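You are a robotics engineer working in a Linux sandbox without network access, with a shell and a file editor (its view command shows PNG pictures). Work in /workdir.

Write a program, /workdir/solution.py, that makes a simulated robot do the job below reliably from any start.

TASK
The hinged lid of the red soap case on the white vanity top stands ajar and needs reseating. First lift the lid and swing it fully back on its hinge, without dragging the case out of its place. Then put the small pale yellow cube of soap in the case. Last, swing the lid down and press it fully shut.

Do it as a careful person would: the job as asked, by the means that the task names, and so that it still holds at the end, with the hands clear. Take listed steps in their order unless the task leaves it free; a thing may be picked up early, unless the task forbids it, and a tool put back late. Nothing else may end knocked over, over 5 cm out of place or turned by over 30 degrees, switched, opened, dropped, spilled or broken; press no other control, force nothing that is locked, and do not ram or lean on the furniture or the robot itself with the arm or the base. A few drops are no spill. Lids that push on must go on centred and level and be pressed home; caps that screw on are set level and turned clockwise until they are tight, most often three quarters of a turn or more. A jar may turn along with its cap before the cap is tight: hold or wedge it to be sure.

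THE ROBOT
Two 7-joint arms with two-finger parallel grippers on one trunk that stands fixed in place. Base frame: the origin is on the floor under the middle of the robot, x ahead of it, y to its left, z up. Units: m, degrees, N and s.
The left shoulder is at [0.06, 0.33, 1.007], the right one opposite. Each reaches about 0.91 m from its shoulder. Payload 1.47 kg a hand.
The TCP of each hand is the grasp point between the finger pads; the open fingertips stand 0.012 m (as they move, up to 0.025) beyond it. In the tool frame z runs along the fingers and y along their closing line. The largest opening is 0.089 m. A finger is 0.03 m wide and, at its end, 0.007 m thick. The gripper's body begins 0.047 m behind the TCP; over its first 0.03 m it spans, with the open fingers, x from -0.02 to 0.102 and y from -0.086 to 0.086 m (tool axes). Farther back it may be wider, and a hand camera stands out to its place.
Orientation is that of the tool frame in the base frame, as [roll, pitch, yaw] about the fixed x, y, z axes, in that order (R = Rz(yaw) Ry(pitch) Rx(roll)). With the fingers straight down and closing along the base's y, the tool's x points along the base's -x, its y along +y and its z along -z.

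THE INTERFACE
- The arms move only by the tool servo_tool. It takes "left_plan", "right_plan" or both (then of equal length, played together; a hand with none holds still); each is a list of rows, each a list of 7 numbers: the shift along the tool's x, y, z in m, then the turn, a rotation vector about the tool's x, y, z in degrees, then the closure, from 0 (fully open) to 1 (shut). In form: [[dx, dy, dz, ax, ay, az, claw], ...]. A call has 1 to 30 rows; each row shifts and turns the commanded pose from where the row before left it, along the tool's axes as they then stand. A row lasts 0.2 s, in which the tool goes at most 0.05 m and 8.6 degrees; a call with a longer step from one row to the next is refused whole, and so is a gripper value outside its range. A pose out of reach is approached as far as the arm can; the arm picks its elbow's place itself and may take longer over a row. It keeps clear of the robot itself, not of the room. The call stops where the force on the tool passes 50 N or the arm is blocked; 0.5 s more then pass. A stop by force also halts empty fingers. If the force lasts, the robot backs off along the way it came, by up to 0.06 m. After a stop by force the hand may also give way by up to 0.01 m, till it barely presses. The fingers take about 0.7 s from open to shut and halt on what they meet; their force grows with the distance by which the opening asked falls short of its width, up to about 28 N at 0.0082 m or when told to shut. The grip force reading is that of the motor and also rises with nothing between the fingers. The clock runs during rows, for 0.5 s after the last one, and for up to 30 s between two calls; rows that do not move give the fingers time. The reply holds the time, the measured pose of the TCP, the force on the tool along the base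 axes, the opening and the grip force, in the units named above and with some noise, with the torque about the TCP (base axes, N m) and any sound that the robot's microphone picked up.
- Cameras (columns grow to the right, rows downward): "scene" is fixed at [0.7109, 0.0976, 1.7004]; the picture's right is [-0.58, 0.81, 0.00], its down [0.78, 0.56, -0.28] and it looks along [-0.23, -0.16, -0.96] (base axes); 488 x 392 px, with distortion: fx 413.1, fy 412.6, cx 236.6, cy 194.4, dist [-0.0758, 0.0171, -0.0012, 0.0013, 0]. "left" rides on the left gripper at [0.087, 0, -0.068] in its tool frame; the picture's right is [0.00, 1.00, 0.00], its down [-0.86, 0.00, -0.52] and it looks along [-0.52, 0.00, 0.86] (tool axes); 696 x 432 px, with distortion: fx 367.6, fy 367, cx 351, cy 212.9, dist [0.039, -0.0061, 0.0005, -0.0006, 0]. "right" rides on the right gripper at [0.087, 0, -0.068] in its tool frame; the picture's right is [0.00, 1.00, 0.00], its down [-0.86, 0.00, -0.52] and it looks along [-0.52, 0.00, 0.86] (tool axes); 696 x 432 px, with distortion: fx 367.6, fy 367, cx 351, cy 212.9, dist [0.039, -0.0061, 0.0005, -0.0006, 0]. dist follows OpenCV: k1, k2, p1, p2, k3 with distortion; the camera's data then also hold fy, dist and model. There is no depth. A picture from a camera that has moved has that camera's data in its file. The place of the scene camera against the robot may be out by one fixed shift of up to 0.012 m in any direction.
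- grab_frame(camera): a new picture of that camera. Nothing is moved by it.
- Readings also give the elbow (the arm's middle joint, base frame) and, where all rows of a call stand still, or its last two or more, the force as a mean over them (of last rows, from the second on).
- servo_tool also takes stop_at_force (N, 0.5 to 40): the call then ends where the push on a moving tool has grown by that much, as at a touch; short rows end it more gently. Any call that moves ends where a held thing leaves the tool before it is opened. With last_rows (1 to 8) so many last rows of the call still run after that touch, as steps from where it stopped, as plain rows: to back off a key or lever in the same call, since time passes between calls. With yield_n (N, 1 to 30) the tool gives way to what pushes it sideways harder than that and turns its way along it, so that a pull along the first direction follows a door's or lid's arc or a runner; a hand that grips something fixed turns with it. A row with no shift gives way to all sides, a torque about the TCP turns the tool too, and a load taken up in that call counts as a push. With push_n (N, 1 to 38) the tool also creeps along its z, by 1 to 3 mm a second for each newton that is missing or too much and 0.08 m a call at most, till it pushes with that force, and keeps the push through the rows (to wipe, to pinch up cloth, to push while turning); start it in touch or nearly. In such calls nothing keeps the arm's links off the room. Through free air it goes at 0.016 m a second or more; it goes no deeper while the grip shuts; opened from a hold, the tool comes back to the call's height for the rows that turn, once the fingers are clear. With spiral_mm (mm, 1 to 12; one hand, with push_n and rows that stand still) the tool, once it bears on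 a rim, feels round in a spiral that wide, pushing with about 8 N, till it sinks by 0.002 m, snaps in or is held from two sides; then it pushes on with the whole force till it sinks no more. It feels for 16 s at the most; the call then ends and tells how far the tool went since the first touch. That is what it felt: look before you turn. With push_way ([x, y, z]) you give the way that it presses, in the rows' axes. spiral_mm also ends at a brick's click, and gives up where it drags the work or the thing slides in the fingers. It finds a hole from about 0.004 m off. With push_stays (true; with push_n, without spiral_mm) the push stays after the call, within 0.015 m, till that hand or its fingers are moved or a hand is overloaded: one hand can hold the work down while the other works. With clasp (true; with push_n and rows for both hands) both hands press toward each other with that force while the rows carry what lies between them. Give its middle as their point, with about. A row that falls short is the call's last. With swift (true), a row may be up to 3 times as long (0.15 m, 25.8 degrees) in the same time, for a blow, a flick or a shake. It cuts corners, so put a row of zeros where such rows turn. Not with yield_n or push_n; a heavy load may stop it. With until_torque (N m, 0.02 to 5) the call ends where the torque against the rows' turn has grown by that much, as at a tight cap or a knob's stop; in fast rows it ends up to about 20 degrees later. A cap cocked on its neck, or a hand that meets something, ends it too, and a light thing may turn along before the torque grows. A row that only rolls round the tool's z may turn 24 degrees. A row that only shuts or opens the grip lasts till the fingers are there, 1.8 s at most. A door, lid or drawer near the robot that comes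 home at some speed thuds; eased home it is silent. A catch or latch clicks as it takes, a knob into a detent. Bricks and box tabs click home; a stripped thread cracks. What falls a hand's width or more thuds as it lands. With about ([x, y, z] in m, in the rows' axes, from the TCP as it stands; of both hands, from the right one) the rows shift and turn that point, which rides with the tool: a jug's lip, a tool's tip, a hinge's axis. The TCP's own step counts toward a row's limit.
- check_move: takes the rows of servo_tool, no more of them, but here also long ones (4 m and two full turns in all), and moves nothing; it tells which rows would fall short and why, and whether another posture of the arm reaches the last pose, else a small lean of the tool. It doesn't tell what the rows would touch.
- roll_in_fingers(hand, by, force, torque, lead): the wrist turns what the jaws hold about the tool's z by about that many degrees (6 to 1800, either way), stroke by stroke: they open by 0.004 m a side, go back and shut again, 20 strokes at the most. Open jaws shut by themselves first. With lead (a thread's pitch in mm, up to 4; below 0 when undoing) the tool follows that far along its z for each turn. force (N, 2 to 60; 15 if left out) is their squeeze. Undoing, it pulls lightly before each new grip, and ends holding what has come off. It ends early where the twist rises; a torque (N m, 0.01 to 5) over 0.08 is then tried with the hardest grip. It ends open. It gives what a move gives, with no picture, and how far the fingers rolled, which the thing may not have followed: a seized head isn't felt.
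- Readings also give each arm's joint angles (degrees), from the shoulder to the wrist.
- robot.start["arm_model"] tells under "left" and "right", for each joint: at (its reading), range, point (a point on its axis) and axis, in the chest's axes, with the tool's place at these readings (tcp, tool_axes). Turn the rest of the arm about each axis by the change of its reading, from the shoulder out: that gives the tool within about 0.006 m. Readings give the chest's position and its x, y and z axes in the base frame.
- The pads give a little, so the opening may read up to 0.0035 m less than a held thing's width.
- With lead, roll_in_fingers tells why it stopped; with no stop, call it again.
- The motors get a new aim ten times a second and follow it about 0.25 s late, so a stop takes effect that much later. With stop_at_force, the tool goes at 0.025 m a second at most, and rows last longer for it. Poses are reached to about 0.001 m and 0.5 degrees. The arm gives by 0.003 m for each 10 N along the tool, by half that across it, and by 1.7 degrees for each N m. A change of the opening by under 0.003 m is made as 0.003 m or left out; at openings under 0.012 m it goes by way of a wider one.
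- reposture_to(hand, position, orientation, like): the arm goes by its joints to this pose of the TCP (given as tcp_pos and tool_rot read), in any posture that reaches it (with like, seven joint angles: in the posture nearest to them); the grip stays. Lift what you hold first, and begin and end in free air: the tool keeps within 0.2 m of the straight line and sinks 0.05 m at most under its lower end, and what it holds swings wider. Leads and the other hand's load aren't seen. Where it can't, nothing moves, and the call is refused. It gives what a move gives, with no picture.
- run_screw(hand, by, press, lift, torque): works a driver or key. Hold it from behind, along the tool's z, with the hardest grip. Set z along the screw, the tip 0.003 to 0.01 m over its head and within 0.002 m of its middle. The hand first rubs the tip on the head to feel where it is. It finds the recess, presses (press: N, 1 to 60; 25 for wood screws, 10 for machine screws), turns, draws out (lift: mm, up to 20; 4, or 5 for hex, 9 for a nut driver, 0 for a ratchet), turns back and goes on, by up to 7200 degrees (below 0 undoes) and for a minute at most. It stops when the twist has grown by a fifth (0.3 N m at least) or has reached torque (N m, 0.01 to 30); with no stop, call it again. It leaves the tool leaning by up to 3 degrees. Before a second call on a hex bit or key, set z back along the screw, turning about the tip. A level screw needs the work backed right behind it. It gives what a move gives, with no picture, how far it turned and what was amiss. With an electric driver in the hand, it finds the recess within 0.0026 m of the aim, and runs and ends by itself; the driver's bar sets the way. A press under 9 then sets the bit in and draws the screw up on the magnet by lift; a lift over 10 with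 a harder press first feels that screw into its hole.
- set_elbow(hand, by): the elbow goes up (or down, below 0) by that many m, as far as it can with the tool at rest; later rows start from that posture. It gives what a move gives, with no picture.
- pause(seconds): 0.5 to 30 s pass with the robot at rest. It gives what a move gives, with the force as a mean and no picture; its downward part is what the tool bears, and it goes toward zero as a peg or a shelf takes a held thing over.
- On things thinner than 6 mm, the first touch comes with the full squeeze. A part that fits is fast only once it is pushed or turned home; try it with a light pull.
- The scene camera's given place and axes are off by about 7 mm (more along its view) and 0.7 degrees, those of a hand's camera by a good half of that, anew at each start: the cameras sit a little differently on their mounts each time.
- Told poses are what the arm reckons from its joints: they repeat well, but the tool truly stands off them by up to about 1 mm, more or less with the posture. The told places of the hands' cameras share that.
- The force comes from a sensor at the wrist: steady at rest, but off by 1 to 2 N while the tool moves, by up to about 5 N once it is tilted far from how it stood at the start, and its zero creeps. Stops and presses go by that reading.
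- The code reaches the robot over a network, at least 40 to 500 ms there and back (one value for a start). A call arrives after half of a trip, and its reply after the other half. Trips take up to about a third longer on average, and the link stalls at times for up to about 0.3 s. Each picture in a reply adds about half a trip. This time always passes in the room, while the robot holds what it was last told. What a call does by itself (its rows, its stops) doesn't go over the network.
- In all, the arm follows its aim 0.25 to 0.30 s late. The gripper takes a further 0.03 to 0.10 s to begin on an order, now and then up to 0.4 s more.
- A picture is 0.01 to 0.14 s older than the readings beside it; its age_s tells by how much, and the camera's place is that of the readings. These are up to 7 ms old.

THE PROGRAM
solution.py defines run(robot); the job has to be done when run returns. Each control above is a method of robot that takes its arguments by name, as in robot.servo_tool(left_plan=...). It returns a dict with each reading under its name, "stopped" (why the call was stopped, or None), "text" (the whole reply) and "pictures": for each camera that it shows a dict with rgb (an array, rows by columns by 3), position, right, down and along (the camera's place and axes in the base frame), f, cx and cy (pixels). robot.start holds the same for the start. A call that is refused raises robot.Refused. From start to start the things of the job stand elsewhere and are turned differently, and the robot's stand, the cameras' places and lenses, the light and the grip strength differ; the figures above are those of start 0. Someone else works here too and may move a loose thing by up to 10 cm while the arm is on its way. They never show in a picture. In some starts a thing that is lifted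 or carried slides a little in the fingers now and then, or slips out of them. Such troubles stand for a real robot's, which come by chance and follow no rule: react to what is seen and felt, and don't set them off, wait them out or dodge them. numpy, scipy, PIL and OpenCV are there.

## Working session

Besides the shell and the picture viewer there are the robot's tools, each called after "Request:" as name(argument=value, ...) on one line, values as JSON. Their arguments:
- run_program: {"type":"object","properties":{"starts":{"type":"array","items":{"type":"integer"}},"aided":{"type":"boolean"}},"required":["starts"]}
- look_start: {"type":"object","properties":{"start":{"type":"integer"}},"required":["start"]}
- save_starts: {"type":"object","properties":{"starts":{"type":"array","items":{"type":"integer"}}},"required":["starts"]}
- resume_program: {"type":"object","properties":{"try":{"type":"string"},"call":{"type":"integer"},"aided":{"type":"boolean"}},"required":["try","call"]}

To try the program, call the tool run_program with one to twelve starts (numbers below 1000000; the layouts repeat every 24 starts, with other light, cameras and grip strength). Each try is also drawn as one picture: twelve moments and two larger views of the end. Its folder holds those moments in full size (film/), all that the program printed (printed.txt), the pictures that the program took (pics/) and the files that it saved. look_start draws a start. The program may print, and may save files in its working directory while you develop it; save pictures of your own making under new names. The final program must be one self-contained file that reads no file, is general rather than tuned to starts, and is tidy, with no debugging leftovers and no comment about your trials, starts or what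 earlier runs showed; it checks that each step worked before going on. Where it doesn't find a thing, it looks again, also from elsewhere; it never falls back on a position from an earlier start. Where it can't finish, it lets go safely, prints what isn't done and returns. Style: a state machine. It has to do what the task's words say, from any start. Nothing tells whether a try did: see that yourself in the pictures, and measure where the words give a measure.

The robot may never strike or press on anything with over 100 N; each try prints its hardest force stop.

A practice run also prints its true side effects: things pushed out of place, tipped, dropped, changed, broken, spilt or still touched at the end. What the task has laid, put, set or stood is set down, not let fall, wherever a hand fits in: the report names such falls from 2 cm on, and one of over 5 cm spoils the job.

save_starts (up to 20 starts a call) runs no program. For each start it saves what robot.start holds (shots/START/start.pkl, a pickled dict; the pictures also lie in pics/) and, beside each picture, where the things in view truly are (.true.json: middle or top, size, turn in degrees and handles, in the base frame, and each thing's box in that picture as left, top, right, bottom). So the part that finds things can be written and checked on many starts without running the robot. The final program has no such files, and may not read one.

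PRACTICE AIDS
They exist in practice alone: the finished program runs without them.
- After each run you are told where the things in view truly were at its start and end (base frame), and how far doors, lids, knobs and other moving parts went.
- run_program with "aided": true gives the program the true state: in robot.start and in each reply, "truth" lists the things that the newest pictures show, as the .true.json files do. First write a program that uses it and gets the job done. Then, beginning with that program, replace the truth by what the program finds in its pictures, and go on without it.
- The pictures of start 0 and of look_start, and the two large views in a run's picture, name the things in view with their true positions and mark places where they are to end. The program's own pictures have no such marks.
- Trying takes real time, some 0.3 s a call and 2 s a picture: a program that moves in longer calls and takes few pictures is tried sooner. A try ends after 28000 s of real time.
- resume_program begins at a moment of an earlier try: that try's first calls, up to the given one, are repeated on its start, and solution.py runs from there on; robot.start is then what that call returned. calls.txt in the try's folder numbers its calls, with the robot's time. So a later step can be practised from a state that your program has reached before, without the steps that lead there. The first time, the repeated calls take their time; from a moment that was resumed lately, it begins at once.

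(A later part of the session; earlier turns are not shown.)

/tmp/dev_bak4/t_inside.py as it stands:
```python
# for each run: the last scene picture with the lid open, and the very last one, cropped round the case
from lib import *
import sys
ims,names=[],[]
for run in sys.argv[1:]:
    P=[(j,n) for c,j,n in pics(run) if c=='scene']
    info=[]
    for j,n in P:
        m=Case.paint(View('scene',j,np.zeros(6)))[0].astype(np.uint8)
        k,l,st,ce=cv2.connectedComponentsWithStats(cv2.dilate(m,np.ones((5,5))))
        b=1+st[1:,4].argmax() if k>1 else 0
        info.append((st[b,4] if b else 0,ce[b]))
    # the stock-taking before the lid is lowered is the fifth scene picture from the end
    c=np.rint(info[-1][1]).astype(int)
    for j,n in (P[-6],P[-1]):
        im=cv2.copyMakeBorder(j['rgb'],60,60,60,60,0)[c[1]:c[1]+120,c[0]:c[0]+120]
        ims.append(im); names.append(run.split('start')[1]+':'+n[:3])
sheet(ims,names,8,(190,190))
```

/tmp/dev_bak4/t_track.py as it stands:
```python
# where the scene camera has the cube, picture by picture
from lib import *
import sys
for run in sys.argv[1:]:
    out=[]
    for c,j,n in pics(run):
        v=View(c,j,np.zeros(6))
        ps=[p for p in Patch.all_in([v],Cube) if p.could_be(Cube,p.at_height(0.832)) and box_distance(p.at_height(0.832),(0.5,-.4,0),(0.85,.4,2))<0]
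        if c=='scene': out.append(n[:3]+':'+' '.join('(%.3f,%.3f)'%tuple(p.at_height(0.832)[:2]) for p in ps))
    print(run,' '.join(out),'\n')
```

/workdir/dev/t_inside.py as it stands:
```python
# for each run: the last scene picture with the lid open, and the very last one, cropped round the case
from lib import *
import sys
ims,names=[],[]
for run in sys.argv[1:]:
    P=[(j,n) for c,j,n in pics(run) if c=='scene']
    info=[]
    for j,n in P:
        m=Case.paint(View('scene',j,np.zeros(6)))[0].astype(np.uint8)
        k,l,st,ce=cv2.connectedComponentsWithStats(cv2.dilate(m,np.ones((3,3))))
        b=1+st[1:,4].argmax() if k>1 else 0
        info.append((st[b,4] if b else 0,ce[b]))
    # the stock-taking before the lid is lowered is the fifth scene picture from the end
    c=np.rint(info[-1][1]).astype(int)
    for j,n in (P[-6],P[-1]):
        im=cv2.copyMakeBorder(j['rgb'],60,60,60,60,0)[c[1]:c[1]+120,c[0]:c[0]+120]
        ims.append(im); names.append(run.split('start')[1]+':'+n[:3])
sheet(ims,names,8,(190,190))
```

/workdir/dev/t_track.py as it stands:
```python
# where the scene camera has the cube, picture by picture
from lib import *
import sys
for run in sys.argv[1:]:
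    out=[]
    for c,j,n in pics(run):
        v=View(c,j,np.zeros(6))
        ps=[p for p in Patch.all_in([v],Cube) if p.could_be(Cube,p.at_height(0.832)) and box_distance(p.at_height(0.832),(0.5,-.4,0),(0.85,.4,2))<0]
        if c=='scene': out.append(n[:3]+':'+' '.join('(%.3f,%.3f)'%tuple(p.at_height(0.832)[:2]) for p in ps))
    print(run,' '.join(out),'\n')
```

Request:
run_program(starts=[169,170,171,173,174,175,176,178,179,187])

```text
start 169: the program ran to its end; ended at 414 s after 221 calls; force stops 0; side effects: none; picture: runs/046_start169/film.png
truly, at the start (base frame, m): soap case lid middle [0.562, 0.035, 0.875], turned to 29.8 degrees (shut 0.0, open 130.0); soap cube middle [0.615, 0.15, 0.832], turned 30.0 degrees; soap case middle [0.561, 0.028, 0.836], turned -11.0 degrees; drinking glass middle [0.569, 0.29, 0.868], turned -90.0 degrees
truly, at the end (base frame, m): soap case lid middle [0.565, 0.03, 0.858], turned to -0.0 degrees (shut 0.0, open 130.0); soap case middle [0.565, 0.031, 0.836], turned -11.0 degrees; brush head middle [0.678, 0.47, 1.032], turned to -0.0 degrees (shut 0.0, open 360.0); drinking glass middle [0.569, 0.29, 0.868], turned -90.0 degrees; toothbrush button middle [0.674, 0.47, 0.91], slid to -0.0 (shut 0.0, open 0.003)
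truly, parts that move: soap case lid turns from 0 (shut) to 130 (open) degrees: 29.8 at the start, -0 to 130 on the way, -0 at the end; brush head turns from 0 (shut) to 360 (open) degrees: -0 at the start, -0 to -0 on the way, -0 at the end; toothbrush button slides from 0 (shut) to 3 (open) mm: -0 at the start, -0 to -0 on the way, -0 at the end; roller heater switch turns from -9 (shut) to 9 (open) degrees: -9 at the start, -9 to -9 on the way, -9 at the end; vaporiser switch turns from -9 (shut) to 9 (open) degrees: -9 at the start, -9 to -9 on the way, -9 at the end; charger contact lid turns from 0 (shut) to 100 (open) degrees: 100 at the start, 100 to 100 on the way, 100 at the end; hair dryer switch turns from -9 (shut) to 9 (open) degrees: -9 at the start, -9 to -9 on the way, -9 at the end; vanity top right drawer slides from 0 (shut) to 362 (open) mm: 0 at the start, 0 to 0 on the way, 0 at the end
Done: the lid was swung back, the soap is in the case and the lid is shut.

start 170: the program ran to its end; ended at 383 s after 220 calls; force stops 0; side effects: none; picture: runs/046_start170/film.png
truly, at the start (base frame, m): soap case lid middle [0.635, 0.157, 0.875], turned to 29.8 degrees (shut 0.0, open 130.0); soap cube middle [0.74, -0.029, 0.832], turned -49.0 degrees; soap case middle [0.633, 0.164, 0.836], turned -163.0 degrees; drinking glass middle [0.569, 0.39, 0.868], turned -90.0 degrees
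truly, at the end (base frame, m): soap case lid middle [0.64, 0.16, 0.858], turned to -0.0 degrees (shut 0.0, open 130.0); soap case middle [0.64, 0.16, 0.836], turned -162.0 degrees; brush head middle [0.678, 0.57, 1.032], turned to -0.0 degrees (shut 0.0, open 360.0); drinking glass middle [0.569, 0.39, 0.868], turned -90.0 degrees
truly, parts that move: soap case lid turns from 0 (shut) to 130 (open) degrees: 29.8 at the start, -0 to 130 on the way, -0 at the end; brush head turns from 0 (shut) to 360 (open) degrees: -0 at the start, -0 to -0 on the way, -0 at the end; roller heater switch turns from -9 (shut) to 9 (open) degrees: -9 at the start, -9 to -9 on the way, -9 at the end; vaporiser switch turns from -9 (shut) to 9 (open) degrees: -9 at the start, -9 to -9 on the way, -9 at the end; toothbrush button slides from 0 (shut) to 3 (open) mm: -0 at the start, -0 to -0 on the way, -0 at the end; charger contact lid turns from 0 (shut) to 100 (open) degrees: 100 at the start, 100 to 100 on the way, 100 at the end; hair dryer switch turns from -9 (shut) to 9 (open) degrees: -9 at the start, -9 to -9 on the way, -9 at the end; vanity top right drawer slides from 0 (shut) to 362 (open) mm: 0 at the start, 0 to 0 on the way, 0 at the end
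Done: the lid was swung back, the soap is in the case and the lid is shut.

start 171: the program ran to its end; ended at 533 s after 280 calls; force stops 0; side effects: none; picture: runs/046_start171/film.png
truly, at the start (base frame, m): soap case lid middle [0.602, 0.064, 0.875], turned to 29.8 degrees (shut 0.0, open 130.0); soap cube middle [0.604, -0.025, 0.832], turned -100.0 degrees; soap case middle [0.609, 0.063, 0.836], turned 85.0 degrees; drinking glass middle [0.569, 0.29, 0.868], turned -90.0 degrees; hair roller middle [0.689, 0.25, 0.851], turned -90.0 degrees; hair roller middle [0.689, 0.31, 0.851], turned -90.0 degrees
truly, at the end (base frame, m): soap case lid middle [0.606, 0.063, 0.858], turned to -0.0 degrees (shut 0.0, open 130.0); soap case middle [0.606, 0.063, 0.836], turned 85.0 degrees; brush head middle [0.678, 0.47, 1.032], turned to -0.0 degrees (shut 0.0, open 360.0); drinking glass middle [0.569, 0.29, 0.868], turned -90.0 degrees; toothbrush button middle [0.674, 0.47, 0.91], slid to -0.0 (shut 0.0, open 0.003)
truly, parts that move: soap case lid turns from 0 (shut) to 130 (open) degrees: 29.8 at the start, -0 to 130 on the way, -0 at the end; toothbrush button slides from 0 (shut) to 3 (open) mm: -0 at the start, -0 to -0 on the way, -0 at the end; brush head turns from 0 (shut) to 360 (open) degrees: -0 at the start, -0 to -0 on the way, -0 at the end; roller heater switch turns from -9 (shut) to 9 (open) degrees: -9 at the start, -9 to -9 on the way, -9 at the end; vaporiser switch turns from -9 (shut) to 9 (open) degrees: -9 at the start, -9 to -9 on the way, -9 at the end; charger contact lid turns from 0 (shut) to 100 (open) degrees: 100 at the start, 100 to 100 on the way, 100 at the end; hair dryer switch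 turns from -9 (shut) to 9 (open) degrees: -9 at the start, -9 to -9 on the way, -9 at the end; bottle pump slides from 0 (shut) to 12 (open) mm: -0 at the start, -0 to -0 on the way, -0 at the end
Setback in taking the soap: the cube does not show where it was
Done: the lid was swung back, the soap is in the case and the lid is shut.

start 173: the program ran to its end; ended at 436 s after 221 calls; force stops 0; side effects: none; picture: runs/046_start173/film.png
truly, at the start (base frame, m): soap case lid middle [0.728, 0.247, 0.875], turned to 29.8 degrees (shut 0.0, open 130.0); soap cube middle [0.572, -0.044, 0.832], turned -25.0 degrees; soap case middle [0.726, 0.254, 0.836], turned -163.0 degrees
truly, at the end (base frame, m): soap case lid middle [0.73, 0.249, 0.858], turned to -0.0 degrees (shut 0.0, open 130.0); soap case middle [0.73, 0.248, 0.836], turned -163.0 degrees; drinking glass middle [0.619, 0.39, 0.868], turned -90.0 degrees; brush head middle [0.728, 0.57, 1.032], turned to -0.0 degrees (shut 0.0, open 360.0)
truly, parts that move: soap case lid turns from 0 (shut) to 130 (open) degrees: 29.8 at the start, -0 to 130 on the way, -0 at the end; brush head turns from 0 (shut) to 360 (open) degrees: -0 at the start, -0 to -0 on the way, -0 at the end; roller heater switch turns from -9 (shut) to 9 (open) degrees: -9 at the start, -9 to -9 on the way, -9 at the end; toothbrush button slides from 0 (shut) to 3 (open) mm: -0 at the start, -0 to -0 on the way, -0 at the end; vaporiser switch turns from -9 (shut) to 9 (open) degrees: -9 at the start, -9 to -9 on the way, -9 at the end; charger contact lid turns from 0 (shut) to 100 (open) degrees: 100 at the start, 100 to 100 on the way, 100 at the end; hair dryer switch turns from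 -9 (shut) to 9 (open) degrees: -9 at the start, -9 to -9 on the way, -9 at the end; vanity top middle drawer slides from 0 (shut) to 362 (open) mm: 0 at the start, 0 to 0 on the way, 0 at the end
Done: the lid was swung back, the soap is in the case and the lid is shut.

start 174: the program ran to its end; ended at 395 s after 221 calls; force stops 0; side effects: none; picture: runs/046_start174/film.png
truly, at the start (base frame, m): soap case lid middle [0.561, 0.227, 0.875], turned to 29.8 degrees (shut 0.0, open 130.0); soap cube middle [0.541, -0.235, 0.832], turned -112.0 degrees; soap case middle [0.558, 0.233, 0.836], turned -153.0 degrees; drinking glass middle [0.569, 0.34, 0.868], turned -90.0 degrees; hair roller middle [0.689, 0.3, 0.851], turned -90.0 degrees; hair roller middle [0.689, 0.36, 0.851], turned -90.0 degrees; tissue wad middle [0.558, 0.573, 0.834], turned -89.0 degrees; electric toothbrush middle [0.689, 0.52, 0.93], turned -90.0 degrees; roller heater switch middle [0.794, 0.265, 0.845], turned to -9.0 degrees (shut -9.0, open 9.0); mosquito mat middle [0.749, 0.17, 0.822], turned -90.0 degrees; lotion bottle middle [0.619, 0.69, 0.911], turned -90.0 degrees
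truly, at the end (base frame, m): soap case lid middle [0.561, 0.229, 0.858], turned to -0.0 degrees (shut 0.0, open 130.0); soap case middle [0.561, 0.228, 0.836], turned -152.0 degrees; brush head middle [0.678, 0.52, 1.032], turned to -0.0 degrees (shut 0.0, open 360.0); drinking glass middle [0.569, 0.34, 0.868], turned -90.0 degrees; toothbrush button middle [0.674, 0.52, 0.91], slid to -0.0 (shut 0.0, open 0.003)
truly, parts that move: soap case lid turns from 0 (shut) to 130 (open) degrees: 29.8 at the start, -0 to 130 on the way, -0 at the end; roller heater switch turns from -9 (shut) to 9 (open) degrees: -9 at the start, -9 to -9 on the way, -9 at the end; brush head turns from 0 (shut) to 360 (open) degrees: -0 at the start, -0 to -0 on the way, -0 at the end; toothbrush button slides from 0 (shut) to 3 (open) mm: -0 at the start, -0 to -0 on the way, -0 at the end; vaporiser switch turns from -9 (shut) to 9 (open) degrees: -9 at the start, -9 to -9 on the way, -9 at the end; charger contact lid turns from 0 (shut) to 100 (open) degrees: 100 at the start, 100 to 100 on the way, 100 at the end; vanity top middle drawer slides from 0 (shut) to 362 (open) mm: 0 at the start, 0 to 0 on the way, 0 at the end; hair dryer switch turns from -9 (shut) to 9 (open) degrees: -9 at the start, -9 to -9 on the way, -9 at the end
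Done: the lid was swung back, the soap is in the case and the lid is shut.

start 175: the program ran to its end; ended at 442 s after 221 calls; force stops 0; side effects: none; picture: runs/046_start175/film.png
truly, at the start (base frame, m): soap case lid middle [0.543, 0.103, 0.875], turned to 29.8 degrees (shut 0.0, open 130.0); soap cube middle [0.588, 0.195, 0.832], turned -158.0 degrees; soap case middle [0.543, 0.096, 0.836], turned 0.0 degrees; drinking glass middle [0.569, 0.39, 0.868], turned -90.0 degrees; hair dryer middle [0.749, -0.171, 0.852], turned -90.0 degrees; hair roller middle [0.689, 0.35, 0.851], turned -90.0 degrees; hair roller middle [0.689, 0.41, 0.851], turned -90.0 degrees; hair dryer switch middle [0.744, -0.212, 0.872], turned to -9.0 degrees (shut -9.0, open 9.0)
truly, at the end (base frame, m): soap case lid middle [0.543, 0.097, 0.858], turned to -0.0 degrees (shut 0.0, open 130.0); soap case middle [0.543, 0.097, 0.836], turned 0.0 degrees; brush head middle [0.678, 0.57, 1.032], turned to -0.0 degrees (shut 0.0, open 360.0); drinking glass middle [0.569, 0.39, 0.868], turned -90.0 degrees
truly, parts that move: soap case lid turns from 0 (shut) to 130 (open) degrees: 29.8 at the start, -0 to 130 on the way, -0 at the end; hair dryer switch turns from -9 (shut) to 9 (open) degrees: -9 at the start, -9 to -9 on the way, -9 at the end; brush head turns from 0 (shut) to 360 (open) degrees: -0 at the start, -0 to -0 on the way, -0 at the end; roller heater switch turns from -9 (shut) to 9 (open) degrees: -9 at the start, -9 to -9 on the way, -9 at the end; vaporiser switch turns from -9 (shut) to 9 (open) degrees: -9 at the start, -9 to -9 on the way, -9 at the end; charger contact lid turns from 0 (shut) to 100 (open) degrees: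 100 at the start, 100 to 100 on the way, 100 at the end; vanity top right drawer slides from 0 (shut) to 362 (open) mm: 0 at the start, 0 to 0 on the way, 0 at the end; toothbrush button slides from 0 (shut) to 3 (open) mm: -0 at the start, -0 to -0 on the way, -0 at the end
Done: the lid was swung back, the soap is in the case and the lid is shut.

start 176: the program ran to its end; ended at 460 s after 224 calls; force stops 0; side effects: none; picture: runs/046_start176/film.png
truly, at the start (base frame, m): soap case lid middle [0.631, 0.158, 0.875], turned to 29.8 degrees (shut 0.0, open 130.0); soap cube middle [0.629, -0.011, 0.832], turned 172.0 degrees; soap case middle [0.624, 0.161, 0.836], turned -110.0 degrees; drinking glass middle [0.619, 0.29, 0.868], turned -90.0 degrees
truly, at the end (base frame, m): soap case lid middle [0.628, 0.159, 0.858], turned to -0.0 degrees (shut 0.0, open 130.0); soap case middle [0.628, 0.159, 0.836], turned -110.0 degrees; brush head middle [0.728, 0.47, 1.032], turned to -0.0 degrees (shut 0.0, open 360.0); drinking glass middle [0.619, 0.29, 0.868], turned -90.0 degrees
truly, parts that move: soap case lid turns from 0 (shut) to 130 (open) degrees: 29.8 at the start, -0 to 130 on the way, -0 at the end; brush head turns from 0 (shut) to 360 (open) degrees: -0 at the start, -0 to -0 on the way, -0 at the end; toothbrush button slides from 0 (shut) to 3 (open) mm: -0 at the start, -0 to -0 on the way, -0 at the end; roller heater switch turns from -9 (shut) to 9 (open) degrees: -9 at the start, -9 to -9 on the way, -9 at the end; vaporiser switch turns from -9 (shut) to 9 (open) degrees: -9 at the start, -9 to -9 on the way, -9 at the end; charger contact lid turns from 0 (shut) to 100 (open) degrees: 100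 at the start, 100 to 100 on the way, 100 at the end; bottle pump slides from 0 (shut) to 12 (open) mm: -0 at the start, -0 to -0 on the way, -0 at the end; vanity top middle drawer slides from 0 (shut) to 362 (open) mm: 0 at the start, 0 to 0 on the way, 0 at the end
Done: the lid was swung back, the soap is in the case and the lid is shut.

start 178: the program ran to its end; ended at 430 s after 223 calls; force stops 0; side effects: none; picture: runs/046_start178/film.png
truly, at the start (base frame, m): soap case lid middle [0.644, 0.131, 0.875], turned to 29.8 degrees (shut 0.0, open 130.0); soap cube middle [0.567, -0.236, 0.832], turned -81.0 degrees; soap case middle [0.65, 0.128, 0.836], turned 61.0 degrees; drinking glass middle [0.569, 0.34, 0.868], turned -90.0 degrees; hair roller middle [0.689, 0.3, 0.851], turned -90.0 degrees; hair roller middle [0.689, 0.36, 0.851], turned -90.0 degrees; hair dryer middle [0.749, -0.221, 0.852], turned -90.0 degrees; hair dryer switch middle [0.744, -0.262, 0.872], turned to -9.0 degrees (shut -9.0, open 9.0)
truly, at the end (base frame, m): soap case lid middle [0.647, 0.129, 0.858], turned to -0.0 degrees (shut 0.0, open 130.0); soap case middle [0.647, 0.129, 0.836], turned 61.0 degrees; brush head middle [0.678, 0.52, 1.032], turned to -0.0 degrees (shut 0.0, open 360.0); drinking glass middle [0.569, 0.34, 0.868], turned -90.0 degrees; toothbrush button middle [0.674, 0.52, 0.91], slid to -0.0 (shut 0.0, open 0.003)
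truly, parts that move: soap case lid turns from 0 (shut) to 130 (open) degrees: 29.8 at the start, -0 to 130 on the way, -0 at the end; hair dryer switch turns from -9 (shut) to 9 (open) degrees: -9 at the start, -9 to -9 on the way, -9 at the end; brush head turns from 0 (shut) to 360 (open) degrees: -0 at the start, -0 to -0 on the way, -0 at the end; toothbrush button slides from 0 (shut) to 3 (open) mm: -0 at the start, -0 to -0 on the way, -0 at the end; roller heater switch turns from -9 (shut) to 9 (open) degrees: -9 at the start, -9 to -9 on the way, -9 at the end; vaporiser switch turns from -9 (shut) to 9 (open) degrees: -9 at the start, -9 to -9 on the way, -9 at the end; charger contact lid turns from 0 (shut) to 100 (open) degrees: 100 at the start, 100 to 100 on the way, 100 at the end; vanity top right drawer slides from 0 (shut) to 362 (open) mm: 0 at the start, 0 to 0 on the way, 0 at the end
Done: the lid was swung back, the soap is in the case and the lid is shut.

start 179: the program ran to its end; ended at 410 s after 220 calls; force stops 0; side effects: none; picture: runs/046_start179/film.png
truly, at the start (base frame, m): soap case lid middle [0.643, 0.156, 0.875], turned to 29.8 degrees (shut 0.0, open 130.0); soap cube middle [0.67, 0.068, 0.832], turned 81.0 degrees; soap case middle [0.642, 0.163, 0.836], turned -176.0 degrees; drinking glass middle [0.619, 0.39, 0.868], turned -90.0 degrees; brush head middle [0.728, 0.57, 1.032], turned to -0.0 degrees (shut 0.0, open 360.0); toothbrush button middle [0.724, 0.57, 0.91], slid to -0.0 (shut 0.0, open 0.003); hair roller middle [0.739, 0.41, 0.851], turned -90.0 degrees; tissue wad middle [0.608, 0.623, 0.834], turned -89.0 degrees; hair roller middle [0.739, 0.35, 0.851], turned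 -90.0 degrees; electric toothbrush middle [0.739, 0.57, 0.93], turned -90.0 degrees
truly, at the end (base frame, m): soap case lid middle [0.646, 0.162, 0.858], turned to -0.0 degrees (shut 0.0, open 130.0); soap case middle [0.646, 0.161, 0.836], turned -176.0 degrees; drinking glass middle [0.619, 0.39, 0.868], turned -90.0 degrees; brush head middle [0.728, 0.57, 1.032], turned to -0.0 degrees (shut 0.0, open 360.0)
truly, parts that move: soap case lid turns from 0 (shut) to 130 (open) degrees: 29.8 at the start, -0 to 130 on the way, -0 at the end; brush head turns from 0 (shut) to 360 (open) degrees: -0 at the start, -0 to -0 on the way, -0 at the end; toothbrush button slides from 0 (shut) to 3 (open) mm: -0 at the start, -0 to -0 on the way, -0 at the end; roller heater switch turns from -9 (shut) to 9 (open) degrees: -9 at the start, -9 to -9 on the way, -9 at the end; vaporiser switch turns from -9 (shut) to 9 (open) degrees: -9 at the start, -9 to -9 on the way, -9 at the end; charger contact lid turns from 0 (shut) to 100 (open) degrees: 100 at the start, 100 to 100 on the way, 100 at the end; hair dryer switch turns from -9 (shut) to 9 (open) degrees: -9 at the start, -9 to -9 on the way, -9 at the end; vanity top right drawer slides from 0 (shut) to 362 (open) mm: 0 at the start, 0 to 0 on the way, 0 at the end
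Done: the lid was swung back, the soap is in the case and the lid is shut.

start 187: the program ran to its end; ended at 442 s after 223 calls; force stops 0; side effects: none; picture: runs/046_start187/film.png
truly, at the start (base frame, m): soap case lid middle [0.672, 0.266, 0.875], turned to 29.8 degrees (shut 0.0, open 130.0); soap cube middle [0.526, -0.053, 0.832], turned 86.0 degrees; soap case middle [0.671, 0.273, 0.836], turned -175.0 degrees; hair dryer middle [0.749, -0.17, 0.852], turned -90.0 degrees; hair dryer switch middle [0.744, -0.212, 0.872], turned to -9.0 degrees (shut -9.0, open 9.0); drinking glass middle [0.569, 0.39, 0.868], turned -90.0 degrees; mosquito mat middle [0.749, 0.17, 0.822], turned -75.0 degrees; hair roller middle [0.689, 0.35, 0.851], turned -90.0 degrees; charger contact lid middle [0.923, 0.06, 0.927], turned to 100.0 degrees (shut 0.0, open 100.0); battery charger middle [0.871, 0.06, 0.856], turned -90.0 degrees
truly, at the end (base frame, m): soap case lid middle [0.676, 0.273, 0.858], turned to -0.0 degrees (shut 0.0, open 130.0); soap case middle [0.676, 0.272, 0.836], turned -175.0 degrees; brush head middle [0.678, 0.57, 1.032], turned to -0.0 degrees (shut 0.0, open 360.0); drinking glass middle [0.569, 0.39, 0.868], turned -90.0 degrees
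truly, parts that move: soap case lid turns from 0 (shut) to 130 (open) degrees: 29.8 at the start, -0 to 130 on the way, -0 at the end; hair dryer switch turns from -9 (shut) to 9 (open) degrees: -9 at the start, -9 to -9 on the way, -9 at the end; charger contact lid turns from 0 (shut) to 100 (open) degrees: 100 at the start, 100 to 100 on the way, 100 at the end; brush head turns from 0 (shut) to 360 (open) degrees: -0 at the start, -0 to -0 on the way, -0 at the end; toothbrush button slides from 0 (shut) to 3 (open) mm: -0 at the start, -0 to -0 on the way, -0 at the end; roller heater switch turns from -9 (shut) to 9 (open) degrees: -9 at the start, -9 to -9 on the way, -9 at the end; vaporiser switch turns from -9 (shut) to 9 (open) degrees: -9 at the start, -9 to -9 on the way, -9 at the end; vanity top middle drawer slides from 0 (shut) to 362 (open) mm: 0 at the start, 0 to 0 on the way, 0 at the end
Done: the lid was swung back, the soap is in the case and the lid is shut.
```

```bash
cd /workdir/dev; python t_inside.py $(cd ../runs; ls -d 046_*); python t_track.py 046_start171; cd ..; cmp solution.py runs/046_start187/solution.py && echo "same as last run"; grep -nE "open\(|pickle|truth|imwrite|imread|np\.save|np\.load|import os|import sys|TODO|debug|start [0-9]" solution.py; grep -n "print(" solution.py; python -m pyflakes solution.py 2>&1 | head; awk 'length>120' solution.py | wc -l
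```

```text
046_start171 000:(0.592,-0.021) 013:(0.592,-0.021) 057:(0.592,-0.021) 070:(0.592,-0.021) 106:(0.592,-0.021) 117:(0.592,-0.021) 144:(0.531,-0.006) 182:(0.531,-0.006) 203: 229:(0.597,0.066) 239:(0.597,0.066) 249:(0.598,0.066) 281: 289: 314: 

same as last run
1167:                print(f"Setback in {state.value}: {trouble}")
1287:        print("Done: the lid was swung back, the soap is in the case and the lid is shut.")
1296:                print(f"Setback in clearing the hands: {trouble}")
1299:        print("Not done: " + ", ".join(state.value for state, finished in steps if not finished) + ".")
python3.13: No module named pyflakes
0
```

View /workdir/view/sheet.png

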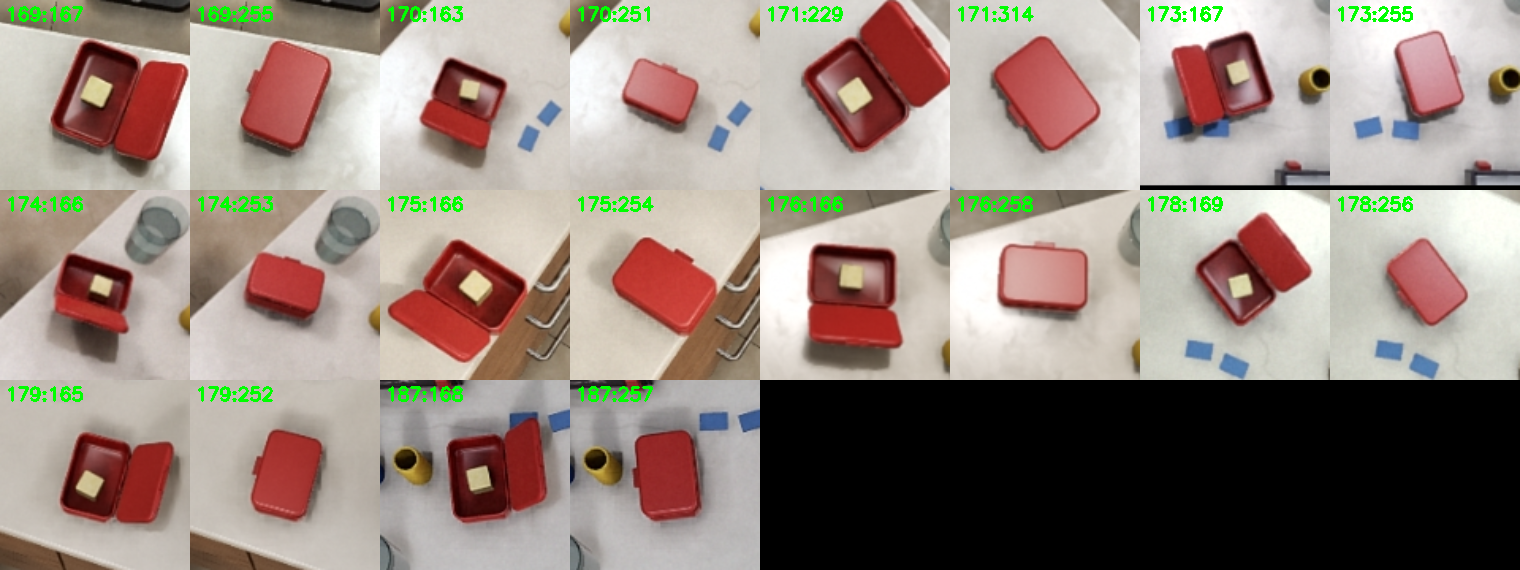

